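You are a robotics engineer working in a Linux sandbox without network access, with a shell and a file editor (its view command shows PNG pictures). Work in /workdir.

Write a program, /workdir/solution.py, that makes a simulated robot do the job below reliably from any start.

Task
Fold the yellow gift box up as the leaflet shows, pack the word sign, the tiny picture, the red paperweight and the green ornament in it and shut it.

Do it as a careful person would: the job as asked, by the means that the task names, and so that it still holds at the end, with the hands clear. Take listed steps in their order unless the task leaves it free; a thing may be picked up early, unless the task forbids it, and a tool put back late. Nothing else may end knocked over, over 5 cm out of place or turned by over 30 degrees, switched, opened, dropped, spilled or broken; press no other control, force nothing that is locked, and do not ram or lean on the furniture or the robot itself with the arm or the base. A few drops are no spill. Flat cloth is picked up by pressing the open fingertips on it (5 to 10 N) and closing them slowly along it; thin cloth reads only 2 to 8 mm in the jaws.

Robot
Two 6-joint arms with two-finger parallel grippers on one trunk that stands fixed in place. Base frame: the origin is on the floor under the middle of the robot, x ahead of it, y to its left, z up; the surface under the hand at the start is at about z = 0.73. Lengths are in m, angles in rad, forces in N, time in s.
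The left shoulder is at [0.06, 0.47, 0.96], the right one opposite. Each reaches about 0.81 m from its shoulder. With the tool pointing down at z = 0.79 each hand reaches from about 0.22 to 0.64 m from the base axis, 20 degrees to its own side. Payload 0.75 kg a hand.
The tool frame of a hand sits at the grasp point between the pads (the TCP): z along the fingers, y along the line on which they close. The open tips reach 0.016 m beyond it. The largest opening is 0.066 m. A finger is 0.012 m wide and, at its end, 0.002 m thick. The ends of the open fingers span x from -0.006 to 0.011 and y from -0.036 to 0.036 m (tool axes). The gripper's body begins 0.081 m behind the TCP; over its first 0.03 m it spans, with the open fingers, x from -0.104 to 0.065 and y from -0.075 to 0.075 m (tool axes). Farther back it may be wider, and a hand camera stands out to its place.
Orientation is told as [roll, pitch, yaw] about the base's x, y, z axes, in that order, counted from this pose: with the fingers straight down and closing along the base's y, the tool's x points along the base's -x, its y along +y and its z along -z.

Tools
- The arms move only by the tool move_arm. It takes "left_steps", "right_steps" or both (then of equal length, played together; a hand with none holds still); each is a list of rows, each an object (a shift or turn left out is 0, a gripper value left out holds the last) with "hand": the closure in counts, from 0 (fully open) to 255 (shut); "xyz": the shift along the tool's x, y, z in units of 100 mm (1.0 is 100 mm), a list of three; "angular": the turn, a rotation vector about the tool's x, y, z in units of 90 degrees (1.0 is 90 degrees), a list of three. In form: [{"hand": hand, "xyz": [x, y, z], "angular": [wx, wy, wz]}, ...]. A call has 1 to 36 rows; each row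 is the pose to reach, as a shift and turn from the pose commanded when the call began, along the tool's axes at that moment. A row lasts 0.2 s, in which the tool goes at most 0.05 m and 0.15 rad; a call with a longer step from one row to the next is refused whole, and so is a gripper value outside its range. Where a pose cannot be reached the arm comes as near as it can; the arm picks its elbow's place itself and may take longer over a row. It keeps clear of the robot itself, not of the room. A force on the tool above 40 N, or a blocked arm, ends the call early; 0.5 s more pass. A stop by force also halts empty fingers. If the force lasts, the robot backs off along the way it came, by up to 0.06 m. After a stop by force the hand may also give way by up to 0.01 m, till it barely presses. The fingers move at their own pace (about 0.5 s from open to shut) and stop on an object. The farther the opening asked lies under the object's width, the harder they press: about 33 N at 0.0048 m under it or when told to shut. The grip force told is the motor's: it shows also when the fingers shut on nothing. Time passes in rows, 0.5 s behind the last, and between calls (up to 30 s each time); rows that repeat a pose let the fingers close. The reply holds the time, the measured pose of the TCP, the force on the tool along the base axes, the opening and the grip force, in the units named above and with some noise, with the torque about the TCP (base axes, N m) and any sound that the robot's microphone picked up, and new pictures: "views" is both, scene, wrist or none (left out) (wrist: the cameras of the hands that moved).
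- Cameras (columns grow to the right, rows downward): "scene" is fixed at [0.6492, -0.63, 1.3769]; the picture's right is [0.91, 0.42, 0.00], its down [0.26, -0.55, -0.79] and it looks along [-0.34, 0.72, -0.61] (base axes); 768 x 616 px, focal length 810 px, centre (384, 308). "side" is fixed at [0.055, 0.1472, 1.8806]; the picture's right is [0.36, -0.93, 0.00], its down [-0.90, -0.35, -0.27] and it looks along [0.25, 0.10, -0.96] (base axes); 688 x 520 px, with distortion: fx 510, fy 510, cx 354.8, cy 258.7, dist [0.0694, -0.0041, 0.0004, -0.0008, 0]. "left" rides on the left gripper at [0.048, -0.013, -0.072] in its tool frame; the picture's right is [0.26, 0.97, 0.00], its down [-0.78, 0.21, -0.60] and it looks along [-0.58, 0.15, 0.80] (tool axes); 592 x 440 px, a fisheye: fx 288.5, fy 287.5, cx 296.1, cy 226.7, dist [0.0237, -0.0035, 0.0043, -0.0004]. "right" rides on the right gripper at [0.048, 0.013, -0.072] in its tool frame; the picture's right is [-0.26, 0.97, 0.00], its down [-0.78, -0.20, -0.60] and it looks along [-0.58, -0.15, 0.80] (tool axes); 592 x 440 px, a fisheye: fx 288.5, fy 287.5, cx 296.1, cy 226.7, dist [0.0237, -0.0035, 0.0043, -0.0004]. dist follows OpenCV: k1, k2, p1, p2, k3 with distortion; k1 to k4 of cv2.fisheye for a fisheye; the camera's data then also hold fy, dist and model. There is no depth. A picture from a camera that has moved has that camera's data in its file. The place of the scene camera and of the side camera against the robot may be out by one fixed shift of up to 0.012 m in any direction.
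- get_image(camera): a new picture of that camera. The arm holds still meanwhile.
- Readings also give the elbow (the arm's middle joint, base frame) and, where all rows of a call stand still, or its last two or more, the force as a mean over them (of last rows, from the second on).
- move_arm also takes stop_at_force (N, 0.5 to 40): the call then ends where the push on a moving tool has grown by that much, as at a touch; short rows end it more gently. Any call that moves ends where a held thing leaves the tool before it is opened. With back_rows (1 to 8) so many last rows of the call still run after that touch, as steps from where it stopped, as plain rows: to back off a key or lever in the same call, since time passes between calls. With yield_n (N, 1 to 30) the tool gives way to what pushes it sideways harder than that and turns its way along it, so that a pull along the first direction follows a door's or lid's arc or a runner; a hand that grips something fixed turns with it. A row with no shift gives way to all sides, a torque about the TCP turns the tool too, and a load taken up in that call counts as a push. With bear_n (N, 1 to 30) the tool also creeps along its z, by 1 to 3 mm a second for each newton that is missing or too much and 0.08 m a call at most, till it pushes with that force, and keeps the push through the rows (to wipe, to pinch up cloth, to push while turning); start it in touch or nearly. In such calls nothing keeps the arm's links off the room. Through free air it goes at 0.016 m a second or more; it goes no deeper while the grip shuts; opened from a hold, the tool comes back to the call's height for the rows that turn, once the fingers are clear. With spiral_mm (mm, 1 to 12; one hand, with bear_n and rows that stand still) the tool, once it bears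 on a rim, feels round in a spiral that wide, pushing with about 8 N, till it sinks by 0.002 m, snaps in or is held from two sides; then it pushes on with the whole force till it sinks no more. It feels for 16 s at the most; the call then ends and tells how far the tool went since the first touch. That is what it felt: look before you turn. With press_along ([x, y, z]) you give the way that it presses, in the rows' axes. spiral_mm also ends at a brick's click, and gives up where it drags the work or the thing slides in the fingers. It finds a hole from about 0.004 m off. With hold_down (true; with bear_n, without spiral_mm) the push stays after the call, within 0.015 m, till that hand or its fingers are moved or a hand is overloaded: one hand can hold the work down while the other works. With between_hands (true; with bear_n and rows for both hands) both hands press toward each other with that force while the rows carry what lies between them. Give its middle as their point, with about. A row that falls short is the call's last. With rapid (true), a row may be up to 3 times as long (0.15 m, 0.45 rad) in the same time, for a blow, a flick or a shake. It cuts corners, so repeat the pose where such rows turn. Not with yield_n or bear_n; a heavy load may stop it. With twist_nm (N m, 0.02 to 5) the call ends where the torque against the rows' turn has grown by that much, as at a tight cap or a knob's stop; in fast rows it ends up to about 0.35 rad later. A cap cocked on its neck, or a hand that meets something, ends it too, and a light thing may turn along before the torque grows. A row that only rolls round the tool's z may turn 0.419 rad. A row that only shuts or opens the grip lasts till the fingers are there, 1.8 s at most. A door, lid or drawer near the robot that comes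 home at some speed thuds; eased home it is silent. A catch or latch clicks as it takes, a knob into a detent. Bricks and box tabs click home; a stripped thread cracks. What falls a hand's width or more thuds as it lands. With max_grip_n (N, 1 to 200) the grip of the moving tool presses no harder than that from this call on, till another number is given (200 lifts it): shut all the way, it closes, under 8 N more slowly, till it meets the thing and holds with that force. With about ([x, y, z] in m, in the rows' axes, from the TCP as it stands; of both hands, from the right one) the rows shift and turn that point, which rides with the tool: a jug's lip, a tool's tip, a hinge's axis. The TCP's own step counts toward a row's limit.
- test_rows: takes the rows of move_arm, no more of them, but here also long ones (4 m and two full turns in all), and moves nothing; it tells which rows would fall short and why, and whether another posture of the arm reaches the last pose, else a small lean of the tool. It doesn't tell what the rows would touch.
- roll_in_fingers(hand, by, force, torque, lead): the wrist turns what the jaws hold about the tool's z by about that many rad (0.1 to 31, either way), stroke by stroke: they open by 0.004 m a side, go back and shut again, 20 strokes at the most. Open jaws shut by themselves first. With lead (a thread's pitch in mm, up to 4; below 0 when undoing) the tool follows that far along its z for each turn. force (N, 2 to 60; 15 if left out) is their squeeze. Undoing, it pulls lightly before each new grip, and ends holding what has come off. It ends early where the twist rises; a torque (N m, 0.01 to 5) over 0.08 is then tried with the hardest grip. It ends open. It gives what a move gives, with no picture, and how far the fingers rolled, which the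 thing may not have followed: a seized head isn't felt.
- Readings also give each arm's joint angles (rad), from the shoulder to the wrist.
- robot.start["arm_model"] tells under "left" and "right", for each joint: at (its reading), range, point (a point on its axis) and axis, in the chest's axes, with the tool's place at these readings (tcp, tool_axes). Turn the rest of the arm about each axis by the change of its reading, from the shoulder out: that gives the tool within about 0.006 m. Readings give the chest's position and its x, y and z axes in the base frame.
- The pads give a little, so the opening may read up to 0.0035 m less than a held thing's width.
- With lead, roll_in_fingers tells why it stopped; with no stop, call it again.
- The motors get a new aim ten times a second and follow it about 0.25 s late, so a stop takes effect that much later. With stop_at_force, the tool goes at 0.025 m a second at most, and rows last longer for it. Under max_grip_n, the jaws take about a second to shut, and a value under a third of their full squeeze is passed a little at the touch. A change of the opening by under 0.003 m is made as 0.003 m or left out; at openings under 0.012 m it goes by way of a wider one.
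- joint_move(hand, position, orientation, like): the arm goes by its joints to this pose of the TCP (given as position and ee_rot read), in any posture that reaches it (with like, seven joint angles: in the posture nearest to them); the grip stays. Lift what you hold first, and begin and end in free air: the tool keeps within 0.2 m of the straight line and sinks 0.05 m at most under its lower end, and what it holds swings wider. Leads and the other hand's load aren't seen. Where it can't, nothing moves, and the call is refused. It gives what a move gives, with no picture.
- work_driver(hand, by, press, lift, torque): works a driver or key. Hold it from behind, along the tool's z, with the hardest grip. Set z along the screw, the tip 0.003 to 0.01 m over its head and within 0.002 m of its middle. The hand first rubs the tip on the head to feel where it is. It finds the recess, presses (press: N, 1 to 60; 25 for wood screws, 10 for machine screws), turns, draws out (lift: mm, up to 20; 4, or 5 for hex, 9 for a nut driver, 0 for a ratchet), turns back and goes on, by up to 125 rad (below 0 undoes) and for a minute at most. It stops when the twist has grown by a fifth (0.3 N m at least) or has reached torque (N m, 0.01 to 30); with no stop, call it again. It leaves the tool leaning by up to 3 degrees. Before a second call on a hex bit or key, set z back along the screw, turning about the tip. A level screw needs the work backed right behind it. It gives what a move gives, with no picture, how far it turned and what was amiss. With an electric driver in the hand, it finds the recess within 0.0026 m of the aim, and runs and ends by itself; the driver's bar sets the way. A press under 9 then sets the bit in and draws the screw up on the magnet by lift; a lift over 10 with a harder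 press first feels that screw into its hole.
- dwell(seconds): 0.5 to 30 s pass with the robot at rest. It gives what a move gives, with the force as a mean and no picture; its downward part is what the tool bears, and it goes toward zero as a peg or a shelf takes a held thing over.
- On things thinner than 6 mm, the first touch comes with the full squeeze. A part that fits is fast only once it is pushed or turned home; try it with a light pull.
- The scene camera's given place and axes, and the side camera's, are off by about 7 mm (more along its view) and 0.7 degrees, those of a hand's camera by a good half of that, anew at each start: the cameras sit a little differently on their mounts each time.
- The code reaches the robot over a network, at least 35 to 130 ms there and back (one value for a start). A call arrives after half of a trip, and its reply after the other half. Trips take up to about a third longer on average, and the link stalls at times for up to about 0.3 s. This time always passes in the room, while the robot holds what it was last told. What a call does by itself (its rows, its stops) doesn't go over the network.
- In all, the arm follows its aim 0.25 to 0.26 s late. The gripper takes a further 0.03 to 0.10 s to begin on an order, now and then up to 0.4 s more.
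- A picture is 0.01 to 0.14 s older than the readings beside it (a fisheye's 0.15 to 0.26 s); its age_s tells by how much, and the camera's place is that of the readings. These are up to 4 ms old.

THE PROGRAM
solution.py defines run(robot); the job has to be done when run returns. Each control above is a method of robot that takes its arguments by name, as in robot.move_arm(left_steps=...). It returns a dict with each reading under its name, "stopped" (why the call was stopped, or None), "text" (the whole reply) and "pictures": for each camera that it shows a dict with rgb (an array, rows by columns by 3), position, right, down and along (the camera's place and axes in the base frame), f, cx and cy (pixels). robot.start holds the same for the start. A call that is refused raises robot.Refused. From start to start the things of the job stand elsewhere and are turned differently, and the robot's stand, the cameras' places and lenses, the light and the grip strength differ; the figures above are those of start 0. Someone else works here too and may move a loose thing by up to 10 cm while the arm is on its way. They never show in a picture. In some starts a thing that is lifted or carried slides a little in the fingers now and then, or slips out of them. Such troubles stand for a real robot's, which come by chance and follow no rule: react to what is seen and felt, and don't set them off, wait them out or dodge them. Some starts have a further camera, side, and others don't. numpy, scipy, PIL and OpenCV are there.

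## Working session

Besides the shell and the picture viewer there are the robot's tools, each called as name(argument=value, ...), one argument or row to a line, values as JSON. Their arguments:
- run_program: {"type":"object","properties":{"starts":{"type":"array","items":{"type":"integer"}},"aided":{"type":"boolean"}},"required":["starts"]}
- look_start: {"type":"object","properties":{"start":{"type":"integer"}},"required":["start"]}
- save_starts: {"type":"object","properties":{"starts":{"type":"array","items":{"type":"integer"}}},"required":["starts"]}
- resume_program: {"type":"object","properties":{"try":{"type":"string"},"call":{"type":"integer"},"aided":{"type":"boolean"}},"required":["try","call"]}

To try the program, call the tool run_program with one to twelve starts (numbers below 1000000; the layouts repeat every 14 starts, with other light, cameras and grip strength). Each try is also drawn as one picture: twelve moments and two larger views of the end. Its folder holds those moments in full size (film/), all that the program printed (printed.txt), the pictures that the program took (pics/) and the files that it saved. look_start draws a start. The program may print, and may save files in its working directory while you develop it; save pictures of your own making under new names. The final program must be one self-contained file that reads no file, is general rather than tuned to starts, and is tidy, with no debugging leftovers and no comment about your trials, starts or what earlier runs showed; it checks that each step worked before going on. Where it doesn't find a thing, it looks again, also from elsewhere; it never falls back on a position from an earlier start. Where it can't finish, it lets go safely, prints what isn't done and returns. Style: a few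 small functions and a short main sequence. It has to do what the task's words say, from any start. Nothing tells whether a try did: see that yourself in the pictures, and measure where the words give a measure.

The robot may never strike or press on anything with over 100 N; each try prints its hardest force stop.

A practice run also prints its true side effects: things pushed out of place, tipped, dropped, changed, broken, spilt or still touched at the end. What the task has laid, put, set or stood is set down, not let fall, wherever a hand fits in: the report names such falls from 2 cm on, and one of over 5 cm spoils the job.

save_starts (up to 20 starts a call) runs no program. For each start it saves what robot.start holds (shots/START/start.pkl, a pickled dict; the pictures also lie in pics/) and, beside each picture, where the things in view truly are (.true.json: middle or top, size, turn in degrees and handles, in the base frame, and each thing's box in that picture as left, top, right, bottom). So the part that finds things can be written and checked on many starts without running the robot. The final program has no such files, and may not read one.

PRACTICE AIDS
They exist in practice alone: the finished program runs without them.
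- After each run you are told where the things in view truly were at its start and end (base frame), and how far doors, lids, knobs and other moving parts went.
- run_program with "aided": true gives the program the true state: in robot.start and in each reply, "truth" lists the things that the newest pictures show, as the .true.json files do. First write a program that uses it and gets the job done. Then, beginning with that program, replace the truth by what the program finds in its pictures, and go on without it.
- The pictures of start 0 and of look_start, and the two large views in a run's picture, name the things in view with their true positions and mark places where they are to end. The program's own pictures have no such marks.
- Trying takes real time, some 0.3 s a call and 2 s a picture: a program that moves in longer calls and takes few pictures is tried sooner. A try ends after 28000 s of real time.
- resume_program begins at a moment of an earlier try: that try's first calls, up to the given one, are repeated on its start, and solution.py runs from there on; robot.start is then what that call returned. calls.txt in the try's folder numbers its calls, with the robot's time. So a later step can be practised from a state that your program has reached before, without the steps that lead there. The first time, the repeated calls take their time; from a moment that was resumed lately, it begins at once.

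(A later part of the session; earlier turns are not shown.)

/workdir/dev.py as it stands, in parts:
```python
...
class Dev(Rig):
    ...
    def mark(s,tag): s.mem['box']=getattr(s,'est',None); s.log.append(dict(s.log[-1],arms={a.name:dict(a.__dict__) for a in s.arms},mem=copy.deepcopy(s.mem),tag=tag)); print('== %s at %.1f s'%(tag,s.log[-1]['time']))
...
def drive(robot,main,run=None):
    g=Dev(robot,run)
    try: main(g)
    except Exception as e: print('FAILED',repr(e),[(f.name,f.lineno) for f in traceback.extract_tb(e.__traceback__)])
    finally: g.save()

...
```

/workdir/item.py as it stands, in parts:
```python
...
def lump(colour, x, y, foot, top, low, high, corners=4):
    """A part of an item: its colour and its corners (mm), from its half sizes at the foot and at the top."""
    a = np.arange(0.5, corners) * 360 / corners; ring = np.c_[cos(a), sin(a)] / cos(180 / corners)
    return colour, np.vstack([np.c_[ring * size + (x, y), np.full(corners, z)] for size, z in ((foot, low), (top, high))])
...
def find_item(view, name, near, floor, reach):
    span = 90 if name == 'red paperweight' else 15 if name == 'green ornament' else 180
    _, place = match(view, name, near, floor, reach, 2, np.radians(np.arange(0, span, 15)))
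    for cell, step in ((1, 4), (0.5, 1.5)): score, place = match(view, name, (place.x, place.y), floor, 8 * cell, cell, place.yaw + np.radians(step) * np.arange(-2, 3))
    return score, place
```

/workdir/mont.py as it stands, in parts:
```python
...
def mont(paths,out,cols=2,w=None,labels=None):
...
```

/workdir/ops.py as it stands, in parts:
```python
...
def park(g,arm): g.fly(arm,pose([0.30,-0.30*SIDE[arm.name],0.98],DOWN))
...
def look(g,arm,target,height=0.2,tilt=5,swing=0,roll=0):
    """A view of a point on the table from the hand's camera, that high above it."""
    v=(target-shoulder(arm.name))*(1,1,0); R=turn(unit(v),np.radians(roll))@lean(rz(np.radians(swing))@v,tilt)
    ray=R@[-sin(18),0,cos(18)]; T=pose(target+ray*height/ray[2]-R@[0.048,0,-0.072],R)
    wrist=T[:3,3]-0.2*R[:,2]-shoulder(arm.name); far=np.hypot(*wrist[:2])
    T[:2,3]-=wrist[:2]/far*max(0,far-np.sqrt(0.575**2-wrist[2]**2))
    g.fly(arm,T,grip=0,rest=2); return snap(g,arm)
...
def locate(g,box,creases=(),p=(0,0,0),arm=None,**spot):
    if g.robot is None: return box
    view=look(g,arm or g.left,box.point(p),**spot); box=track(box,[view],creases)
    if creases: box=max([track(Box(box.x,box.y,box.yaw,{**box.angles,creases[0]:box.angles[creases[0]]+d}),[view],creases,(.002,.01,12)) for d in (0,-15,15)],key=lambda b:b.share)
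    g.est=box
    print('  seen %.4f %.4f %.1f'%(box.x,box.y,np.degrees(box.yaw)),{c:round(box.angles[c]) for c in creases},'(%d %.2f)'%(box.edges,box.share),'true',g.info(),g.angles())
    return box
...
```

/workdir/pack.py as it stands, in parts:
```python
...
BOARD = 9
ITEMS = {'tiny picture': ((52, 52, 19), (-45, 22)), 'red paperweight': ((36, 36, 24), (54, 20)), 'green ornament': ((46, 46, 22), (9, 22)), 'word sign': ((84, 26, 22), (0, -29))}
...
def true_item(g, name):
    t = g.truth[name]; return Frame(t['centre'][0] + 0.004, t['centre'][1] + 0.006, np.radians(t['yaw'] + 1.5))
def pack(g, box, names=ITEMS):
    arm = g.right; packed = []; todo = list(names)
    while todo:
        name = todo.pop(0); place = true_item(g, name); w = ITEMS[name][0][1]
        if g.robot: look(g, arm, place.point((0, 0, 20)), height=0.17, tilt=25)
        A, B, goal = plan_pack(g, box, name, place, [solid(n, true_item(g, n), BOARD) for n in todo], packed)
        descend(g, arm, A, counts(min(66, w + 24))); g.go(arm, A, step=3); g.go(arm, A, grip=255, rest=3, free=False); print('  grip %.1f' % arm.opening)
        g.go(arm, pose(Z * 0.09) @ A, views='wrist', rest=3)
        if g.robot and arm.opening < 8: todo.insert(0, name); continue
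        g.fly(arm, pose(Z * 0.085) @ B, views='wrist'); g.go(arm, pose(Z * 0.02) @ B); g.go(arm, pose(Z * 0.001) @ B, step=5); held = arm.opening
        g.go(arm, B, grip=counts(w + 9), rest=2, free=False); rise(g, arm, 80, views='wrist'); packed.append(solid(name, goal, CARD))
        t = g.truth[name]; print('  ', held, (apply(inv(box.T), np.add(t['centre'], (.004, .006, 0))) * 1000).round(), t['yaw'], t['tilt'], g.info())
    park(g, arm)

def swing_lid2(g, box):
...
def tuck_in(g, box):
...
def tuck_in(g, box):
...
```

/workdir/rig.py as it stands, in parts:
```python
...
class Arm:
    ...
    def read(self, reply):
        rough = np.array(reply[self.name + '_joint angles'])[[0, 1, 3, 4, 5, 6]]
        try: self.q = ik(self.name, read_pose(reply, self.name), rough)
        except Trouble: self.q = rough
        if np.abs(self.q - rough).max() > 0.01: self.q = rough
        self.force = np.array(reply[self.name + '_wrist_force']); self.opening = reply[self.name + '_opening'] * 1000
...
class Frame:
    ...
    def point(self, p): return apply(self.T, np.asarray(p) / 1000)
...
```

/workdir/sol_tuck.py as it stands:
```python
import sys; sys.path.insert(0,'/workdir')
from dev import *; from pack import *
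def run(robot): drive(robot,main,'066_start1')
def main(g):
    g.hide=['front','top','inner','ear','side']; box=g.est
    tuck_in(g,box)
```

```bash
cd /workdir && cat see.py track.py item.py t5.py solution.py ov.py dry.py calls.py
```

```text
from rig import *
from scipy.spatial import cKDTree
X,Y,Z=np.eye(3)
CARD = 3.0
def mirrored(half): return half + [(-x, y) for x, y in half[::-1]]
def make_panels():
    """name: (parent, a point of the crease, the way the panel extends, outline), flat, in mm."""
    panels = {
        'base': (None, None, None, mirrored([(85.5, -70.6), (85.5, 70.6)])),
        'front': ('base', (0, -70.6), -Y, mirrored([(85.5, -70.6), (85.5, -109.5)])),
        'top': ('front', (0, -109.5), -Y, mirrored([(82.5, -109.5), (82.3, -116.4)])),
        'inner': ('top', (0, -116.4), -Y, mirrored([(82.3, -116.4), (81.3, -154.9), (65.5, -154.9), (63, -157.4), (31.5, -157.4), (29, -154.9)])),
        'back': ('base', (0, 70.6), Y, mirrored([(85.5, 70.6), (85.5, 109.7)])),
        'lid': ('back', (0, 109.7), Y, mirrored([(81.2, 109.7), (81.2, 241)])),
        'tuck': ('lid', (0, 241), Y, mirrored([(76.2, 241), (65.3, 273)]))}
    for s in (-1, 1):
        for name, parent, point, way, outline in (
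                ('side', 'base', (85.5, 0), X, [(85.5, -67.2), (125, -67.2), (125, 67.2), (85.5, 67.2)]),
                ('front ear', ('side', s), (0, -67.2), -Y, [(88.5, -67.2), (88.5, -117.9), (113.6, -117.9), (123, -97), (123, -67.2)]),
                ('back ear', ('side', s), (0, 67.2), Y, [(88.5, 67.2), (88.5, 114.4), (113.2, 114.4), (123, 94), (123, 67.2)]),
                ('wing', 'lid', (81.2, 0), X, [(81.2, 115), (90.8, 118.5), (100.1, 128.2), (107.1, 139.4), (112.5, 151.5), (112.5, 223.4), (81.2, 235.7)])):
            panels[name, s] = (parent, (s * point[0], point[1]), way * (s, 1, 1), [(s * x, y) for x, y in outline])
    return panels
PANELS = make_panels()
def rim(outline, step=4.0):
    """Points along an outline on both faces of the card, and the outline's direction there."""
    A = np.array(outline, float); points = []; ways = []
    for a, b in zip(A, np.roll(A, -1, 0)):
        n = int(np.ceil(norm(b - a) / step)); points += [a + (b - a) * (i + 0.5) / n for i in range(n)]; ways += [unit(b - a)] * n
    n = len(points)
    return np.c_[np.tile(points, (2, 1)), np.repeat([0, CARD], n)], np.c_[np.tile(ways, (2, 1)), np.zeros(2 * n)]
RIMS = {name: rim(panel[3]) for name, panel in PANELS.items()}
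def folded(angles):
    """Where each panel is (mm, box frame) at these crease angles (degrees)."""
    places = {'base': np.eye(4)}
    for name, (parent, point, way, _) in PANELS.items():
        if parent:
            R = turn(np.cross(way, Z), np.radians(angles.get(name, 0))); p = np.array([*point, CARD / 2])
            places[name] = places[parent] @ pose(p - R @ p, R)
    return places
def camera_pose(pic):
    u, _, v = np.linalg.svd(np.array([pic['right'], pic['down'], pic['along']]).T)
    return pose(pic['position'], u @ v)
def project(pic, C, P):
    x, y, z = np.moveaxis(apply(inv(C), P), -1, 0); k = pic.get('dist')
    if pic.get('model') == 'fisheye':
        r = np.hypot(x, y) + 1e-12; t = np.minimum(np.arctan2(r, z), 1.75); g = t * np.polyval([*k[::-1], 1], t * t) / r
        u, v = x * g, y * g
    else:
        u, v = x / np.maximum(z, 1e-3), y / np.maximum(z, 1e-3)
        if k is not None:
            r = np.minimum(u * u + v * v, 2); g = np.polyval([k[4], k[1], k[0], 1], r)
            u, v = u * g + 2 * k[2] * u * v + k[3] * (r + 2 * u * u), v * g + k[2] * (r + 2 * v * v) + 2 * k[3] * u * v
    return np.stack([pic['cx'] + pic['f'] * u, pic['cy'] + pic.get('fy', pic['f']) * v], -1)
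def sample(image, uv, outside=0.0):
    return map_coordinates(image, [uv[..., 1], uv[..., 0]], order=1, cval=outside)
class View:
    """A picture with its yellow card marked: kind is 1 on card, -1 off it and 0 where it is too dark to tell."""
    def __init__(self, pic, arm=None, reply=None):
        self.pic, self.arm, self.nominal = pic, arm, camera_pose(pic)
        if arm: self.q, self.held = arm.q.copy(), inv(read_pose(reply, arm.name)) @ self.nominal
        r, g, b = (gaussian_filter(pic['rgb'][..., i].astype(np.float32), 0.7) + 8 for i in range(3))
        yellow = np.log(g / b); warm = np.log(r / g); lit = g > 62; tint = yellow - warm
        bright = tint[g > 0.75 * np.percentile(g, 90)]
        wood = np.median(np.r_[0.1, bright[(bright > 0) & (bright < 0.27)]]); top = np.median(np.r_[0.6, bright[bright > wood + 0.12]])
        card = (tint > wood + np.clip(0.45 * (top - wood), 0.07, 0.22)) & (warm > -0.1)
        self.kind = np.where(card, 1.0, -1.0) * lit
        gy, gx = np.gradient(yellow); size = np.hypot(gx, gy)
        v, u = np.nonzero((size > 0.02) & lit); n = -np.c_[gx[v, u], gy[v, u]] / size[v, u, None]; p = np.c_[u, v]
        a, c, m = sample(size, p - n), sample(size, p + n), size[v, u]
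        keep = (m >= a) & (m > c) & (sample(self.kind, p - 3 * n) > 0.9) & (sample(self.kind, p + 3 * n) < -0.9) & (sample(self.kind, p + 5 * n) < -0.9)
        p = p + n * (0.5 * (a - c) / np.minimum(a - 2 * m + c, -1e-6))[:, None]
        self.edge, self.normal = p[keep][::3], n[keep][::3]
    def camera(self, offset=None, mount=None):
        if not self.arm: return self.nominal
        if offset is None: offset, mount = self.arm.offset, self.arm.mount
        return fk(self.arm.name, self.q + offset) @ twist(mount) @ self.held
class Box(Frame):
    def __init__(self, x, y, yaw, angles=()):
        super().__init__(x, y, yaw); self.angles = dict(angles)
    def rims(self, shift=0.0):
        places = folded(self.angles)
        return [self.point(apply(places[name], P + shift * ways)) for name, (P, ways) in RIMS.items()]
    def mask(self, view, C):
        mask = np.zeros(view.kind.shape, np.uint8)
        for P in self.rims():
            low, high = np.split(np.clip(project(view.pic, C, P) * 8, -3e4, 3e4).round().astype(np.int32), 2)
            for face in (low, high, *np.stack([low, high, np.roll(high, 1, 0), np.roll(low, 1, 0)], 1)):
                cv2.fillPoly(mask, [face], 1, shift=3)
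        return mask.astype(np.float32)
    def silhouette(self, view, C):
        """Which rim points are on the box's outline in the view, where, and their outward normals."""
        uv = project(view.pic, C, np.vstack(self.rims())); t = project(view.pic, C, np.vstack(self.rims(0.5))) - uv
        n = np.c_[t[:, 1], -t[:, 0]] / (norm(t, axis=1)[:, None] + 1e-9); mask = self.mask(view, C)
        a, b = sample(mask, uv + 2 * n, 1), sample(mask, uv - 2 * n, 1)
        index = np.nonzero(np.minimum(a, b) < 0.3)[0]; index = index[np.abs(a - b)[index] > 0.5]
        return index, uv[index], (n * np.sign(b - a)[:, None])[index]
def fit(box, views, creases=(), arms=(), slack=(0.01, 0.05), radii=(24, 12, 6, 3, 2)):
    """Fits the box's place, these creases and these arms' errors to the card's edges. Gives the box and the share of edges explained."""
    sigma = np.r_[slack[0], slack[0], slack[1], [15] * len(creases), ([0.01, 0.02, 0.02, 0.04, 0.04, 0.04] + [0.004] * 3 + [0.007] * 3) * len(arms)]
    mean = np.r_[box.x, box.y, box.yaw, [box.angles.get(c, 0) for c in creases], np.zeros(12 * len(arms))]
    x = np.r_[np.zeros(3 + len(creases)), np.ravel([(a.offset, a.mount) for a in arms])] / sigma
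    def unpack(x):
        p = mean + x * sigma; errors = dict(zip(arms, p[3 + len(creases):].reshape(-1, 2, 6)))
        return Box(*p[:3], {**box.angles, **dict(zip(creases, p[3:]))}), errors, [v.camera(*errors.get(v.arm, ())) for v in views]
    for radius in radii:
        now, _, cameras = unpack(x); pairs = []
        for view, C in zip(views, cameras):
            index, uv, n = now.silhouette(view, C); reach = 2.5 * radius + 8
            if len(index) and len(view.edge):
                d, k = cKDTree(np.c_[uv, n * reach]).query(np.c_[view.edge, view.normal * reach]); ok = d < reach
                pairs.append((index[k[ok]], view.edge[ok], n[k[ok]]))
            else: pairs.append((index[:0], uv[:0], n[:0]))
        def misses(x):
            now, _, cameras = unpack(x); P = np.vstack(now.rims())
            return np.concatenate([((project(v.pic, C, P[i]) - e) * n).sum(1) for v, C, (i, e, n) in zip(views, cameras, pairs)])
        for _ in range(3):
            r = misses(x); J = np.array([misses(x + 1e-3 * d) - r for d in np.eye(len(x))]).T / 1e-3
            w = 1 / (1 + (2 * r / radius) ** 2) / (1.5 * radius) ** 2
            x = x - np.linalg.solve(J.T @ (J * w[:, None]) + np.eye(len(x)), J.T @ (w * r) + x)
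    found, errors, _ = unpack(x)
    for arm in arms: arm.offset, arm.mount = errors[arm]
    found.edges = int((np.abs(misses(x)) < 1.5).sum()); found.share = found.edges / max(1, len(misses(x))); found.rms=np.median(np.abs(misses(x)))
    return found
def find_blank(views, near=None):
    """The place of the flat blank that best covers the card seen on the table."""
    cell = 0.005; x, y = np.meshgrid(np.arange(-0.1, 0.95, cell), np.arange(-0.6, 0.75, cell), indexing='ij')
    ground = np.stack([x, y, np.full_like(x, TABLE)], -1)
    seen = sum(sample(v.kind, project(v.pic, v.camera(), ground)) for v in views).astype(np.float32)
    best = (-np.inf,)
    for yaw in np.radians(np.arange(-180, 180, 3)) if near is None else near.yaw + np.radians(np.arange(-15, 16, 1.5)):
        shape = np.zeros((131, 131), np.uint8)
        for panel in PANELS.values():
            cv2.fillPoly(shape, [((np.array(panel[3]) @ rz(yaw)[:2, :2].T / 1000 / cell + 65)[:, ::-1] * 8).round().astype(np.int32)], 1, shift=3)
        score = cv2.filter2D(seen, -1, shape.astype(np.float32), borderType=cv2.BORDER_CONSTANT); i = np.unravel_index(score.argmax(), score.shape)
        best = max(best, (score[i] / shape.sum(), x[i], y[i], yaw))
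    return Box(*best[1:]), best[0]
from see import *
def make_edges(step=4.0):
    """Points along all edges of the flat card, on both faces: panel, place, direction, way into the panel, crease."""
    rows = []
    for name, (parent, _, _, outline) in PANELS.items():
        A = np.array(outline, float); spin = np.sign(cv2.contourArea(A.astype(np.float32), True))
        for a, b in zip(A, np.roll(A, -1, 0)):
            n = int(np.ceil(norm(b - a) / step)); t = np.r_[unit(b - a), 0]
            for p in np.linspace(a, b, 2 * n + 1)[1::2]:
                joins = [k for k, v in PANELS.items() if k != name and cv2.pointPolygonTest(np.float32(v[3]), tuple(p), True) > -0.2]
                crease = joins and (name if joins[0] == parent else joins[0])
                rows += [(NAMES.index(name), (*p, z), t, spin * np.cross(Z, t), NAMES.index(crease) if joins else -1) for z in (0, CARD)]
    return [np.array(column) for column in zip(*rows)]
NAMES = list(PANELS)
OWNER, FLAT, ALONG, INWARD, CREASE = make_edges()
def panel_mask(outline):
    return cv2.fillPoly(np.zeros((600, 600), np.uint8), [((np.array(outline) + 300) * 8).round().astype(np.int32)], 1, shift=3)
SHAPES = [cv2.erode(panel_mask(p[3]), np.ones((2, 2), np.uint8)) for p in PANELS.values()]
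def edge_points(box, shift=0.0):
    places = np.array(list(folded(box.angles).values()))[OWNER]; bend = np.r_[[box.angles.get(n, 0) for n in NAMES], 0][CREASE]
    P = FLAT + shift * ALONG + INWARD * (FLAT[:, 2] / 2 * np.tan(np.radians(np.clip(bend, 0, 120)) / 2))[:, None]
    return box.point(np.einsum('nij,nj->ni', places[:, :3, :3], P) + places[:, :3, 3]), (CREASE < 0) | (bend > 25)
def in_sight(box, eye, P):
    seen = np.ones(len(P), bool); P = apply(inv(box.T), P) * 1000; eye = apply(inv(box.T), eye) * 1000
    for M, shape in zip(folded(box.angles).values(), SHAPES):
        e, Q = apply(inv(M), eye), apply(inv(M), P); t = (CARD / 2 - Q[:, 2]) / (e[2] - Q[:, 2] + 1e-9)
        u, v = np.clip(Q[:, :2] + t[:, None] * (e[:2] - Q[:, :2]) + 300.5, 0, 599).astype(int).T
        seen &= ~((t > 0) & (t < 1) & (shape[v, u] > 0))
    return seen
def prepare(view, arms=()):
    C = view.camera(); hidden = np.zeros(view.kind.shape, np.uint8)
    for arm in arms:
        P = hull(arm, arm.q + arm.offset, arm.opening); n = len(FINGER)
        for part in [P[:n], P[n:2 * n]] + ([] if arm is view.arm else [P[2 * n:2 * n + len(PALM)], P[2 * n + len(PALM):]]):
            part = part[apply(inv(C), part)[:, 2] > 0.005]
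            if len(part): cv2.fillConvexPoly(hidden, cv2.convexHull(np.clip(project(view.pic, C, part), -3e3, 3e3).astype(np.int32)), 1)
    view.open = 1.0 - cv2.dilate(hidden, np.ones((13, 13), np.uint8))
    L = np.log(gaussian_filter(view.pic['rgb'].astype(np.float32), (0.8, 0.8, 0)) + 20)
    gate = cv2.dilate((view.kind > 0).astype(np.uint8), np.ones((11, 11), np.uint8)) * view.open
    view.slopes = [np.array(np.gradient(F)[::-1]) * gate for F in (L[..., 1] / 0.025, (L[..., 1] - L[..., 2]) / 0.02)]
def evidence(view, uv, n, reach):
    """How much each place along the normals looks like an edge, from 0 to 1."""
    p = uv[:, None] + np.arange(-reach, reach + 1)[:, None] * n[:, None]
    size = np.sqrt(sum((sample(gx, p) * n[:, :1] + sample(gy, p) * n[:, 1:]) ** 2 for gx, gy in view.slopes))
    return (size / np.hypot(1, maximum_filter1d(size, 7))) ** 2
from scipy.ndimage import maximum_filter1d, gaussian_filter1d
def visible(box, view):
    C = view.camera(); P, real = edge_points(box); uv = project(view.pic, C, P); t = project(view.pic, C, edge_points(box, 1.0)[0]) - uv
    index = np.nonzero(real & in_sight(box, C[:3, 3], P) & (sample(view.open, uv) > 0.5) & (norm(t, axis=1) > 0.15))[0]
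    return index, uv[index], (np.c_[t[:, 1], -t[:, 0]] / (norm(t, axis=1)[:, None] + 1e-9))[index]
def track(box, views, creases=(), slack=(0.012, 0.05, 12), rounds=(1, 0.5, 0.15)):
    """The box's place and these crease angles that put its edges best on those in the views."""
    sigma = np.r_[slack[0], slack[0], slack[1], [slack[2]] * len(creases)]; random = np.random.default_rng(0)
    mean = np.r_[box.x, box.y, box.yaw, [box.angles.get(c, 0) for c in creases]]; x = np.zeros(len(sigma))
    def made(x): p = mean + x * sigma; return Box(*p[:3], {**box.angles, **dict(zip(creases, p[3:]))})
    for spread in rounds:
        moved = [edge_points(made(x + 0.02 * d))[0] for d in np.eye(len(x))]; J = []; E = []; reach = int(8 + 50 * spread)
        for view in views:
            index, uv, n = visible(made(x), view); E.append(evidence(view, uv, n, reach))
            J.append(np.array([((project(view.pic, view.camera(), P[index]) - uv) * n).sum(1) / 0.02 for P in moved]))
        J, E = np.hstack(J), np.vstack(E); centre, cover = np.zeros(len(x)), np.eye(len(x)) * spread ** 2
        for blur in np.geomspace(max(5 * spread, 1), 0.7, 7):
            steps = random.multivariate_normal(centre, cover, 600); F = np.pad(gaussian_filter1d(E, blur), ((0, 0), (1, 1)))
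            score = F[np.arange(len(F)), np.clip(steps @ J + reach + 1.5, 0, 2 * reach + 2).astype(int)].sum(1) - 2 / blur * ((x + steps) ** 2).sum(1)
            best = steps[np.argsort(-score)[:40]]; centre, cover = best.mean(0), np.cov(best.T) * 1.3 + 1e-6 * np.eye(len(x))
        x = x + centre
    found = made(x); E = np.concatenate([evidence(v, *visible(found, v)[1:], 4)[:, 3:6].max(1) for v in views]); found.share, found.edges = E.mean(), len(E)
    return found
from track import *
COLOURS = dict(red=(0.9, 0.05, -0.7), green=(-0.6, -0.3, -0.4), blue=(-0.5, 0.4, -0.7), white=(0.1, -0.1, -0.1), brown=(0.35, -0.05, -1.2), black=(0.05, -0.1, -1.2), tan=(0.25, -0.35, -0.4))
def lump(colour, x, y, foot, top, low, high, corners=4):
    """A part of an item: its colour and its corners (mm), from its half sizes at the foot and at the top."""
    a = np.arange(0.5, corners) * 360 / corners; ring = np.c_[cos(a), sin(a)] / cos(180 / corners)
    return colour, np.vstack([np.c_[ring * size + (x, y), np.full(corners, z)] for size, z in ((foot, low), (top, high))])
SHAPES_ = {
    'green ornament': [lump('green', 0, 0, 23, 23, 0, 12, 24), lump('black', 0, 0, 9, 6.5, 12, 22)],
    'tiny picture': [lump('tan', 0, 0, 26, 26, 0, 19), lump('black', 0, 0, 21, 21, 18, 19)] + [lump('white' if x == y else 'blue', x, y, 8, 6.5, 10, 16) for x in (-9.5, 9.5) for y in (-9.5, 9.5)],
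    'red paperweight': [lump('red', 0, 0, 18, 13.5, 0, 24)],
    'word sign': [lump('brown', 0, 0, (42, 13), (42, 13), 0, 12)] + [lump('white', x, 0, 9, 6.5, 12, 22) for x in (-28.5, -9.5, 9.5, 28.5)]}
def tones(view):
    """The picture as redness, blueness and brightness, with the table's wood as the standard."""
    r, g, b = np.moveaxis(np.log(gaussian_filter(view.pic['rgb'].astype(np.float32), (0.6, 0.6, 0)) + 12), -1, 0); T = np.stack([r - g, b - g, g], -1)
    wood = (view.kind < 0) & (r > b) & (np.abs(r - g - 0.1) < 0.2); wood &= g >= np.percentile(np.r_[0, g[wood]], 50)
    return T - np.median(np.vstack([T[wood], (0.14, -0.2, 5.3)]), 0) + (0.14, -0.2, 0)
def match(view, name, near, floor, reach, cell, yaws):
    """The place within reach (mm) of near where the item's parts best explain the view, and how well (0 to 1)."""
    C = view.camera(); frame = Frame(near[0], near[1], 0); eye = apply(inv(frame.T), C[:3, 3]) * 1000; level = floor + 15
    half = int(64 / cell); n = half + int(reach / cell); y, x = np.mgrid[-n:n + 1, -n:n + 1] * cell
    uv = project(view.pic, C, frame.point(np.stack([x, y, np.full(x.shape, level)], -1))); T = tones(view)
    shown = (sample(view.open, uv) > 0.5).astype(np.float32); image = np.stack([sample(T[..., i], uv) for i in range(3)], -1) * shown[..., None]
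    image = np.dstack([image, (image ** 2) @ (1, 1, 0.25), shown]).astype(np.float32); best = (0, frame)
    for yaw in yaws:
        colours = list(dict.fromkeys(c for c, _ in SHAPES_[name])); labels = np.zeros((2 * half + 1,) * 2, np.uint8)
        for colour, P in SHAPES_[name]:
            P = P @ rz(yaw).T + Z * floor; Q = eye + (P - eye) * (level - eye[2]) / (P[:, 2:] - eye[2])
            cv2.fillConvexPoly(labels, cv2.convexHull(((Q[:, :2] / cell + half) * 16).round().astype(np.int32)), 2 + colours.index(colour), shift=4)
        labels[(cv2.distanceTransform(np.uint8(labels == 0), cv2.DIST_L2, 3) * cell <= 6) & (labels == 0)] = 1
        sums = np.array([cv2.filter2D(image, -1, np.float32(labels == k))[half:-half, half:-half] for k in range(1, 2 + len(colours))])
        count = sums[..., 4] + 1; means = sums[..., :3] / count[..., None]; whole = sums.sum(0); size = count.sum(0)
        flat = (whole[..., :3] ** 2) @ (1, 1, 0.25) / size
        explained = (((means ** 2) @ (1, 1, 0.25) * count).sum(0) - flat) / (whole[..., 3] - flat + 0.02 * size)
        off = (((means[1:] - np.array([COLOURS[c] for c in colours])[:, None, None]) / (0.45, 0.45, 1.2)) ** 2).sum(-1).mean(0)
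        score = explained * np.exp(-off / 2) * np.minimum(1, size / np.count_nonzero(labels) / 0.8); i = np.unravel_index(score.argmax(), score.shape)
        if score[i] > best[0]: best = (score[i], Frame(*frame.point((x[half:, half:][i], y[half:, half:][i], 0))[:2], yaw)); match.means=dict(zip(colours,means[1:,i[0],i[1]].round(2).tolist()))
    return best
def find_item(view, name, near, floor, reach):
    span = 90 if name == 'red paperweight' else 15 if name == 'green ornament' else 180
    _, place = match(view, name, near, floor, reach, 2, np.radians(np.arange(0, span, 15)))
    for cell, step in ((1, 4), (0.5, 1.5)): score, place = match(view, name, (place.x, place.y), floor, 8 * cell, cell, place.yaw + np.radians(step) * np.arange(-2, 3))
    return score, place
from ov import *; from item import *; import time
M={}
for n in (3,5,7,8,9,11):
    V=[v for v in load('068_start%d'%n) if v.cam=='right'][-4:]; T=V[-1].rec['truth']; b=T['gift board']['centre']; t0=time.time()
    for name in SHAPES_:
        t=T[name]; out=[]
        for v in V:
            s,p=find_item(v,name,b,9,160); m=90 if 'sign' not in name else 180
            out.append('%.2f %4.0f %4.0f %3.0f'%(s,(p.x-t['centre'][0])*1e3,(p.y-t['centre'][1])*1e3,0 if 'orn' in name else (np.degrees(p.yaw)-t['yaw']+m/2)%m-m/2))
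            if s>.3:
                for c,k in match.means.items(): M.setdefault((name[:4],c),[]).append(k)
        print(n,name[:5],' | '.join(out))
print(time.time()-t0)
for k,v in M.items(): print(k,np.mean(v,0).round(2),np.std(v,0).round(2))
import sys,time; sys.path.insert(0,'/workdir')
from dev import *; from pack import *
def run(robot): drive(robot,main)
def main(g):
    import io,contextlib
    t=time.process_time()
    with contextlib.redirect_stdout(io.StringIO()): box=survey(g)
    g.est=box; g.mark('surveyed'); T=g.truth['yellow gift box']
    print('err',((np.array([box.x,box.y])-T['centre'][:2])*1e3).round(1),round(np.degrees(box.yaw)-T['yaw'],1),round(box.share,2),'cpu %.0f'%(time.process_time()-t))
    b=np.array(g.truth['gift board']['centre'])
    look(g,g.right,b,height=.24,tilt=10)
    for n in ('word sign','tiny picture'): look(g,g.right,np.array(g.truth[n]['centre']),height=.15,tilt=15)
    look(g,g.right,b,height=.18,tilt=10,swing=60); g.picture('scene')
from ops import *
import pickle, mont
def views(run):
    P=pickle.load(open('runs/%s/pics.pkl'%run,'rb')); st=pickle.load(open('shots/1/start.pkl','rb')); out=[]
    for p in P:
        for cam,pic in p['pictures'].items():
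            a=None
            if cam in SIDE: a=Arm(cam,st); a.__dict__.update(p['arms'][cam])
            v=View(pic,a,p['reply']); v.rec=p; v.cam=cam; out.append(v)
    return out
def draw(v,box,col=(255,0,0),im=None):
    im=v.pic['rgb'][:,:,::-1].copy() if im is None else im
    for P in box.rims():
        for q in np.split(project(v.pic,v.camera(),P),2)[1:]: cv2.polylines(im,[(q*8).round().astype(np.int32)],True,col,1,cv2.LINE_AA,3)
    return im
from track import *
def load(run):
    V=views(run); st=pickle.load(open('shots/1/start.pkl','rb'))
    for v in V:
        arms=[]
        for n in SIDE:
            if v.arm and v.arm.name==n: arms.append(v.arm)
            else: a=Arm(n,st); a.__dict__.update(v.rec['arms'][n]); arms.append(a)
        prepare(v,arms)
    return V
KEY={'back wall':'back','lid':'lid','lid flap':'tuck','front wall':'front','wall top':'top','inner wall':'inner'}
for s,w in ((-1,'left'),(1,'right')): KEY.update({w+' side':('side',s),w+' front ear':('front ear',s),w+' back ear':('back ear',s),w+' lid wing':('wing',s)})
def truth(v,off=(.006,.008,1)):
    T=v.rec['truth']; t=T['yellow gift box']
    return Box(t['centre'][0]+off[0],t['centre'][1]+off[1],np.radians(t['yaw']+off[2]),{k:T[n]['now'] for n,k in KEY.items() if n in T})
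def dots(v,box):
    im=v.pic['rgb'][:,:,::-1].copy(); im[v.open<.5]//=2
    for p in visible(box,v)[1]: cv2.circle(im,tuple((p*8).round().astype(int).tolist()),8,(255,0,0),-1,cv2.LINE_AA,3)
    return im
import sys,re; from dev import *; import solution
run=re.search(r"main,'(\w+)'",open('solution.py').read()).group(1)
solution.main(Dry(run,sys.argv[1]))
import sys,pickle,re
run=sys.argv[1]; L=pickle.load(open('runs/%s/log.pkl'%run,'rb')); C=[l for l in open('runs/%s/calls.txt'%run)]
for l in L:
    if l['tag']:
        m=[c.strip()[:70] for c in C if re.search(r'\b%.1f\b'%l['time'],c) or re.search(r'\b%.1f\b'%(l['time']+.1),c)]
        print(l['tag'],round(l['time'],1),m)
```

```bash
cd /workdir && sed -n 182,230p ops.py
```

```text
def roll_path(box, x, flip, tilt):
    """The tool's poses while the leading finger rolls the inner wall over and down and the other one backs the front wall."""
    poses = []
    for y, z, opening, _, _ in ROLL:
        R = lean(Y, tilt + np.interp(opening, (10, 40), (0, 12)), X * flip); poses.append(box.tool((x, y, z), R, (0, opening / 2 * np.sign(R[1, 1]), 16)))
    return poses
def plan_front(g, box):
    for s in (-1, 1):
        options = []
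        for x, flip, last, swing in itertools.product((45, 30), (1, -1), (0, 4, 8), (0, -20, 20)):
            R = lean(rz(np.radians(swing)) @ Y, 45); push = [box.tool((x * s, -70.6 - d, z), R, toe(R)) for d, z in STAND]; roll = roll_path(box, x * s, flip, last)
            options.append((last / 1.5 + abs(swing) / 10 + (45 - x) / 5, (push, toe(R), roll, (x * s, flip, last, swing)), push[::3] + [blend(push[-1], roll[0], 0.5)] + roll[::4], 60))
        try: return plan(g, box, options, lambda arm: pinches(arm, box, [(('side', s), (104 * s, y)) for y in (20, 40)], [np.eye(4), tilted(box, 230, 6)]))
        except Trouble: pass
    raise Trouble('no')
def work(g, arm, poses, forces, point, other, T, press=14, grips=None, **options):
    """Moves one hand against the forces while the other presses the box down and holds against them."""
    orders = {arm: arm.orders(poses, forces, point), other: other.orders([T] * len(poses), [-F * (1, 1, 0) - Z * press for F in forces])}
    g.play({a: Q + Q[-1:] for a, Q in orders.items()}, grips=grips, **options)
    if grips: arm.grip = grips[-1]
def fold_front(g, box):
    arm, (push, point, roll, _), other, T, _ = plan_front(g, box); park(g, arm); clamp(g, other, T)
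    g.go(other, tilted(box, 230, 6) @ T, step=5, free=False)
    descend(g, arm, push[0], 255, -push[0][:3, 2]); g.go(arm, push[0], push[1], step=5, free=False, views='both'); print(g.angles(),g.info(),box.place(other),box.place(arm))
    g.go(other, T, step=5, free=False); bear(g, other, [T] * 3, [-Z * f for f in (5, 10, 14)], TIP)
    work(g, arm, push[2:], [box.way(Y * f) for f in np.linspace(0, 6.5, len(push) - 2)], point, other, T); g.wait(20); g.see(arm.name); print(g.angles(),g.info(),box.place(arm),box.place(other))
    work(g, arm, push[-2:5:-1] + [pose(box.way(-Y * d)) @ push[-1] for d in (0.055, 0.075)], [box.way(Y * f) for f in (6, 4, 2, 1, 0, 0, 0)], point, other, T)
    g.go(arm, roll[0], grip=counts(60), views='wrist'); print(g.angles(),g.info())
    for k in range(1,len(roll),2):
        rows=ROLL[k:k+2]; work(g, arm, roll[k:k+2], [box.way(Y * r[3] - Z * r[4]) for r in rows], TIP, other, T, grips=[counts(r[2]) if r[2]>12 else 255 for r in rows], views='wrist')
        print('  %.0f'%arm.opening,g.angles(),(box.place(arm)-apply(inv(box.T)@roll[k:k+2][-1],TIP/1000)*1000).round(0),box.place(other).round(0))
    g.wait(3); g.see(arm.name); print('  %.1f'%arm.opening,g.angles()); g.go(arm, roll[-1], grip=counts(30), free=False, rest=2); rise(g, arm, 60, views='wrist'); print('->',g.angles(),g.info()); park(g, arm); unclamp(g, other); park(g, other)
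def carry(g, arm, box, goal, name, spots):
    """Moves the box by a standing wall, pinched at one of the spots."""
    along = np.cross(Z, PANELS[name][2]); best = (0,)
    for (rank, p), more, flip, cant in itertools.product(enumerate(spots), (0, 10), (1, -1), (0, -20, 20, -35, 35)):
        M = folded({name: max(90, box.angles[name]) + more})[name]
        R = aim(-M[:3, :3] @ PANELS[name][2], along * flip) @ ry(np.radians(cant)); A, B = (b.tool(apply(M, (*p, CARD / 2)), R) for b in (box, goal))
        room = min(20, sweep(arm, [blend(A, B, t) for t in np.linspace(0, 1, 7)], 40)[1]) - abs(cant) / 10 - rank - more / 3
        if room > best[0]: best = (room, A, B)
    if len(best) == 1: raise Trouble('the box cannot be moved there')
    _, A, B = best; descend(g, arm, A, 110); g.go(arm, A, step=3); g.go(arm, A, grip=255, rest=3, free=False)
    g.go(arm, pose(Z * 0.002) @ A, pose(Z * 0.002) @ B, B, step=10, free=False); g.go(arm, B, grip=110, rest=2, free=False); rise(g, arm, 60)
    return Box(goal.x, goal.y, goal.yaw, box.angles)

def front_holds(box, moves): return lambda arm: pinches(arm, box, [('front', (x, -92)) for x in (30, 0, 55)], moves)
def plan_lid(g, box):
    options = []
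    for swing, tilt, spin in itertools.product((-30, -50, -70), (45, 35), (0, 180)):
```

View /workdir/start0/pics/000_scene.png

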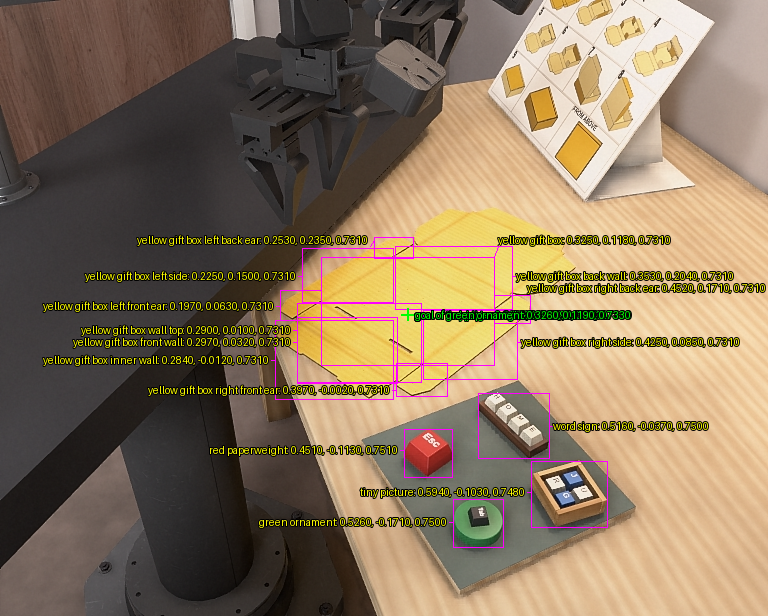

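```bash
cd /workdir && python3 - <<'E'
import re
s=open('item.py').read()
s=re.sub(r"COLOURS = dict\(.*\)\n","COLOURS = dict(red=(0.77, -0.09, -0.98), green=(-0.44, -0.37, -0.39), blue=(-0.18, 0.26, -0.59), white=(0.05, -0.08, -0.15), brown=(0.21, -0.15, -0.97), black=(-0.1, -0.13, -0.88), tan=(0.22, -0.33, -0.44), shade=(0.22, -0.31, -0.81))\n",s)
s=s.replace("lump('black', 0, 0, 21, 21, 18, 19)","lump('shade', 0, 0, 21, 21, 18, 19)")
open('item.py','w').write(s)
s=open('pack.py').read()
s=s.replace("from ops import *","from ops import *\nfrom item import *")
s=re.sub(r"ITEMS = .*\n","ITEMS = {'red paperweight': ((36, 36, 24), (45, -26)), 'green ornament': ((46, 46, 22), (36, 28)), 'tiny picture': ((52, 52, 19), (-22, 24)), 'word sign': ((84, 26, 22), (-21, -31))}\n",s)
s=s.replace("""        name = todo.pop(0); place = true_item(g, name); w = ITEMS[name][0][1]
        if g.robot: look(g, arm, place.point((0, 0, 20)), height=0.17, tilt=25)
""","""        name = todo.pop(0); place = t0 = true_item(g, name); w = ITEMS[name][0][1]
        if g.robot:
            score, place = find_item(look(g, arm, place.point((0, 0, 20)), height=0.15, tilt=20), name, (place.x, place.y), BOARD, 30)
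            print('  found %.2f' % score, round((place.x - t0.x) * 1e3), round((place.y - t0.y) * 1e3), round(np.degrees(place.yaw - t0.yaw)))
""")
open('pack.py','w').write(s)
open('solution.py','w').write('''import sys; sys.path.insert(0,'/workdir')
from dev import *; from pack import *
def run(robot): drive(robot,main,'058_start1')
def main(g):
    g.hide=['front','top','inner','ear','side']; box=locate(g,g.est,['back','lid']); park(g,g.left)
    pack(g,box); g.mark('packed')
    box=locate(g,box,['back','lid']); park(g,g.left)
    box=g.est=swing_lid2(g,box); g.mark('swung')
    tuck_in(g,box)
''')
E
python3 dry.py station | grep -E 'plan|!!|Trouble|Error'
```

```text
  plan red paperweight 20.511229003252357 (0, 20.0, (0, 0), np.float64(16.828390002956688), (90, -6))
  plan green ornament 18.2 (20, 20.0, (0, 0), 17.0, (270, 6))
  plan tiny picture 14.899999999999999 (20, 20.0, (270, 0), 14.0, (0, 12))
  plan word sign 10.02707787403747 (0, 8.5, (0, 23), np.float64(8.342798067306791), (0, 0))
  plan 24 left (-40, 45, 0) hold ('front', (52, -97), 0, 1, 35)
  plan 23 right (35, 6, 20) hold (45, 30, 0)
```

resume_program(
  try="runs/058_start1",
  call=575,
  aided=true,
)

```text
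start 1: the program ran to its end; ended at 1877 s after 141 calls; force stops 0; side effects: gift box lid is still touched; picture: runs/069_start1/film.png
truly, at the start (base frame, m): yellow gift box middle [0.292, 0.093, 0.731], turned -47.0 degrees; word sign middle [0.559, -0.056, 0.75], turned -60.0 degrees; yellow gift box inside top [0.293, 0.094, 0.733], turned -47.0 degrees; tiny picture middle [0.596, -0.151, 0.748], turned -74.0 degrees; red paperweight middle [0.466, -0.092, 0.751], turned -52.0 degrees; green ornament middle [0.504, -0.179, 0.75], turned -86.0 degrees; yellow gift box back wall middle [0.358, 0.154, 0.731], turned to -0.0 degrees (shut 90.0, open 0.0); yellow gift box right back ear middle [0.429, 0.076, 0.731], turned to 0.0 degrees (shut 90.0, open 0.0); yellow gift box right side middle [0.363, 0.015, 0.731], turned to 0.0 degrees (shut 90.0, open 0.0); yellow gift box left back ear middle [0.287, 0.231, 0.731], turned to 0.0 degrees (shut 90.0, open 0.0); yellow gift box lid middle [0.421, 0.211, 0.731], turned to -0.0 degrees (shut 90.0, open 0.0); yellow gift box left side middle [0.221, 0.17, 0.731], turned to 0.0 degrees (shut 90.0, open 0.0); yellow gift box right front ear middle [0.296, -0.046, 0.731], turned to 0.0 degrees (shut 90.0, open 0.0); yellow gift box front wall middle [0.225, 0.032, 0.731], turned to -0.0 degrees (shut 90.0, open 0.0); yellow gift box right lid wing middle [0.488, 0.143, 0.731], turned to 0.0 degrees (shut 90.0, open 0.0); yellow gift box left lid wing middle [0.358, 0.283, 0.731], turned to 0.0 degrees (shut 90.0, open 0.0)
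truly, at the end (base frame, m): yellow gift box middle [0.306, 0.062, 0.731], turned -43.0 degrees; word sign middle [0.27, 0.058, 0.744], turned 138.0 degrees; yellow gift box inside top [0.307, 0.063, 0.733], turned -43.0 degrees; tiny picture middle [0.309, 0.091, 0.742], turned 48.0 degrees; red paperweight middle [0.322, 0.013, 0.745], turned -42.0 degrees; green ornament middle [0.352, 0.056, 0.744], turned 3.0 degrees; yellow gift box lid flap middle [0.304, 0.06, 0.872], turned to 73.0 degrees (shut 90.0, open 0.0); yellow gift box right lid wing middle [0.387, 0.035, 0.817], turned to 102.9 degrees (shut 90.0, open 0.0); yellow gift box lid middle [0.339, 0.098, 0.822], turned to 55.3 degrees (shut 90.0, open 0.0); yellow gift box wall top middle [0.26, 0.012, 0.771], turned to 85.9 degrees (shut 90.0, open 0.0); yellow gift box right side middle [0.368, 0.004, 0.751], turned to 91.7 degrees (shut 90.0, open 0.0); yellow gift box left lid wing middle [0.271, 0.142, 0.817], turned to 94.5 degrees (shut 90.0, open 0.0); yellow gift box inner wall middle [0.262, 0.015, 0.752], turned to 93.1 degrees (shut 90.0, open 0.0); yellow gift box front wall middle [0.257, 0.01, 0.751], turned to 89.2 degrees (shut 90.0, open 0.0); yellow gift box right back ear middle [0.397, 0.069, 0.75], turned to 89.5 degrees (shut 90.0, open 0.0); yellow gift box back wall middle [0.358, 0.119, 0.75], turned to 68.3 degrees (shut 90.0, open 0.0)
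truly, parts that move: yellow gift box back wall turns from 90 (shut) to 0 (open) degrees: -0 at the start, -0 to 90.8 on the way, 68.3 at the end; yellow gift box right back ear turns from 90 (shut) to 0 (open) degrees: 0 at the start, 0 to 94.6 on the way, 89.5 at the end; yellow gift box right side turns from 90 (shut) to 0 (open) degrees: 0 at the start, 0 to 91.8 on the way, 91.7 at the end; yellow gift box left back ear turns from 90 (shut) to 0 (open) degrees: 0 at the start, 0 to 92.8 on the way, 91.9 at the end; yellow gift box lid turns from 90 (shut) to 0 (open) degrees: -0 at the start, -3.1 to 80.2 on the way, 55.3 at the end; yellow gift box left side turns from 90 (shut) to 0 (open) degrees: 0 at the start, 0 to 89.1 on the way, 89 at the end; yellow gift box right front ear turns from 90 (shut) to 0 (open) degrees: 0 at the start, 0 to 89.5 on the way, 89.5 at the end; yellow gift box front wall turns from 90 (shut) to 0 (open) degrees: -0 at the start, -0 to 90.5 on the way, 89.2 at the end
0.0, (90, 0), 14.0, (0, 12))
  grip 51.0
   51.0 [-19.  23.  12.] 48.0 0 [0.312, 0.074, 0.731] -43.0 tilt 0
  found 0.52 6 7 178
  plan word sign 8.722904800981727 (0, np.float64(7.171477267501036), (0, -23), np.float64(8.342798067305871), (0, 0))
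  grip 23.2
   16.8 [-25. -34.  14.] 138.0 0 [0.309, 0.07, 0.731] -42.0 tilt 0
== packed at 1714.5 s
  seen 0.3151 0.0754 -41.3 {'back': 4, 'lid': 2} (1014 0.81) true [0.309, 0.07, 0.731] -42.0 tilt 0 BW=7 LLW=95 LID=-3 LF=73 RLW=103
  plan 24 left (-40, 45, 0) hold ('front', (52, -97), 0, 1, 35)
  grip 8.7
  seen 0.3121 0.0761 -40.8 {'back': 6, 'lid': 0} (956 0.76) true [0.307, 0.069, 0.731] -42.0 tilt 0 BW=8 LLW=95 LID=-3 LF=73 RLW=103
BW=8 LLW=95 LID=32 LF=73 RLW=103 [0.311, 0.069, 0.731] -44.0 tilt 0
BW=8 LLW=95 LID=31 LF=73 RLW=103 [0.309, 0.068, 0.731] -43.0 tilt 0
BW=91 LLW=95 LID=31 LF=73 RLW=103 [0.309, 0.068, 0.731] -43.0 tilt 0
BW=91 LLW=95 LID=57 LF=72 RLW=103 [0.31, 0.069, 0.731] -42.0 tilt 0
== swung at 1783.4 s
  plan 23 right (35, 6, 20) hold (45, 30, 0)
backed BW=91 LLW=95 LID=70 LF=72 RLW=103 [0.31, 0.069, 0.731] -42.0 tilt 0 [ 34. -80.  69.] [35. 78. 27.]
== backed at 1801.1 s
  (-71 68) F 0.5 1.1 lag 0.6 5.0 z 67.7
  (-65 69) F 2.0 1.9 lag 1.9 3.6 z 68.7
  (-63 68) F 2.3 2.4 lag 0.4 2.3 z 68.0
  (-62 67) F 2.2 2.8 lag -0.0 1.9 z 67.0
  (-60 66) F 2.3 3.0 lag 0.1 0.8 z 66.4
  (-59 65) F 2.6 3.0 lag 0.3 0.0 z 65.5
  (-57 65) F 2.6 3.0 lag 0.0 0.0 z 65.3
  (-57 65) F 2.7 3.0 lag 0.1 -0.1 z 65.0
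pushed BW=91 LLW=95 LID=65 LF=108 RLW=103 [0.307, 0.065, 0.731] -42.0 tilt 0 [ 35. -58.  67.] [33. 73. 29.]
  (-58 60) F 2.9 2.9 lag 0.3 -0.4 z 60.3
  (-59 56) F 3.3 2.8 lag 0.5 -0.4 z 56.2
  (-59 51) F 3.5 2.7 lag 0.3 -0.4 z 51.6
  (-59 47) F 2.9 2.7 lag -0.7 -0.2 z 48.8
  (-60 45) F 2.4 2.7 lag -0.7 0.3 z 47.1
in BW=90 LLW=95 LID=76 LF=110 RLW=103 [0.307, 0.065, 0.731] -42.0 tilt 0 [ 36. -59.  49.] [33. 73. 30.]
  (-60 45) F 0.2 3.4 lag -2.9 2.9 z 50.0
  (-63 45) F 0.0 1.9 lag -3.0 0.7 z 49.9
  (-66 45) F 0.0 0.1 lag -5.4 0.5 z 50.3
  (-68 45) F 0.0 0.1 lag -7.5 0.5 z 53.3
let go BW=91 LLW=95 LID=74 LF=112 RLW=103 [0.307, 0.065, 0.731] -42.0 tilt 0 [ 37. -60.  55.] [35. 74. 31.]
pressed BW=87 LLW=95 LID=74 LF=115 RLW=103 [0.306, 0.064, 0.731] -42.0 tilt 0 [ 38. -56.  67.] [35. 75. 32.]
off BW=71 LLW=95 LID=56 LF=73 RLW=103 [0.306, 0.062, 0.731] -43.0 tilt 0 [ 38. -56. 136.] [-165.  158.  234.]
later BW=68 LLW=94 LID=55 LF=73 RLW=103 [0.306, 0.062, 0.731] -43.0 tilt 0 [ 39. -54. 144.] [-166.  157.  234.]
```

```bash
cd /workdir && head -20 runs/069_start1/printed.txt; ls runs/069_start1/pics | tail -22; python3 calls.py 069_start1; cat mont.py
```

```text
restored 592 1541.9 1541.9 station
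  seen 0.3181 0.0784 -42.0 {'back': 6, 'lid': -2} (1041 0.81) true [0.312, 0.073, 0.731] -43.0 tilt 0 BW=6 LLW=95 LID=-3 LF=73 RLW=103
  found 0.61 7 5 88
  plan red paperweight 20.511229003252833 (0, 20.0, (0, 0), np.float64(16.82839000295712), (90, -6))
  grip 34.5
   34.5 [ 43. -29.  15.] -43.0 0 [0.312, 0.073, 0.731] -43.0 tilt 0
  found 0.59 9 6 92
  plan green ornament 18.2 (20, 20.0, (135, 0), 17.0, (270, 6))
  grip 44.1
   43.8 [37. 26. 14.] 3.0 0 [0.312, 0.074, 0.731] -43.0 tilt 0
  found 0.53 10 8 180
  plan tiny picture 14.899999999999999 (20, 20.0, (90, 0), 14.0, (0, 12))
  grip 51.0
   51.0 [-19.  23.  12.] 48.0 0 [0.312, 0.074, 0.731] -43.0 tilt 0
  found 0.52 6 7 178
  plan word sign 8.722904800981727 (0, np.float64(7.171477267501036), (0, -23), np.float64(8.342798067305871), (0, 0))
  grip 23.2
   16.8 [-25. -34.  14.] 138.0 0 [0.309, 0.07, 0.731] -42.0 tilt 0
== packed at 1714.5 s
  seen 0.3151 0.0754 -41.3 {'back': 4, 'lid': 2} (1014 0.81) true [0.309, 0.07, 0.731] -42.0 tilt 0 BW=7 LLW=95 LID=-3 LF=73 RLW=103
769_scene.json
769_scene.png
775_right.json
775_right.png
776_scene.json
776_scene.png
781_right.json
781_right.png
782_scene.json
782_scene.png
785_right.json
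785_right.png
786_scene.json
786_scene.png
793_right.json
793_right.png
794_scene.json
794_scene.png
796_right.json
796_right.png
797_scene.json
797_scene.png
surveyed 81.4 ['27 81.4 s move_arm']
dragged 99.3 ['35 99.3 s move_arm', '36 99.4 s get_image']
side 213.4 ['78 213.4 s move_arm', '79 213.5 s get_image']
carried 238.2 ['89 238.2 s move_arm', '90 238.2 s get_image']
sides 362.7 ['125 362.7 s move_arm', '126 362.8 s get_image']
ears 689.9 ['251 689.9 s move_arm', '252 690.0 s get_image']
latched 824.6 ['313 824.6 s move_arm']
ears2 940.6 ['353 940.6 s move_arm']
moved 977.8 ['368 977.8 s move_arm']
ears3 1040.8 ['391 1040.8 s move_arm']
lid 1120.8 ['418 1120.8 s move_arm']
wings 1261.1 ['474 1261.1 s move_arm', '475 1261.2 s get_image']
wings 1346.2 ['504 1346.2 s move_arm', '505 1346.3 s get_image']
flaps 1417.2 ['534 1417.2 s move_arm']
mashed 1522.1 ['566 1522.1 s move_arm']
station 1541.9 ['575 1541.9 s move_arm']
packed 1714.5 ['639 1714.5 s move_arm']
swung 1783.4 ['665 1783.4 s move_arm', '666 1783.5 s get_image']
backed 1801.1 ['676 1801.1 s move_arm', '677 1801.2 s get_image']
import cv2, numpy as np, sys
def mont(paths,out,cols=2,w=None,labels=None):
    ims=[cv2.imread(p) if isinstance(p,str) else p for p in paths]
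    w=w or ims[0].shape[1]
    ims=[cv2.resize(i,(w,int(i.shape[0]*w/i.shape[1])),interpolation=cv2.INTER_AREA if w<i.shape[1] else cv2.INTER_CUBIC) for i in ims]
    h=max(i.shape[0] for i in ims)
    ims=[np.pad(i,((0,h-i.shape[0]),(0,0),(0,0))) for i in ims]
    for k,(i,p) in enumerate(zip(ims,paths)):
        t=labels[k] if labels else (p.split('/')[-1][:-4] if isinstance(p,str) else str(k))
        cv2.putText(i,t,(4,16),0,0.55,(0,0,255),2)
    while len(ims)%cols: ims.append(np.zeros_like(ims[0]))
    cv2.imwrite(out,np.vstack([np.hstack(ims[i:i+cols]) for i in range(0,len(ims),cols)]))
if __name__=='__main__':
    mont(sys.argv[3:],'pics/m.png',int(sys.argv[1]),int(sys.argv[2]))
```

```bash
cd /workdir/runs/069_start1/pics && python3 ../../../mont.py 3 560 2>/dev/null; cd /workdir; P=runs/069_start1/pics; python3 - <<'E'
import cv2, mont
P='runs/069_start1/pics/'
ims=[]
for n in (769,776,782,786):
    im=cv2.imread(P+'%d_scene.png'%n); ims.append(im[180:460,200:520])
for n in (775,781,785,793): ims.append(cv2.imread(P+'%d_right.png'%n)[60:440,60:495])
mont.mont(ims,'pics/m.png',4,480)
E
```

```text
(no output)
```

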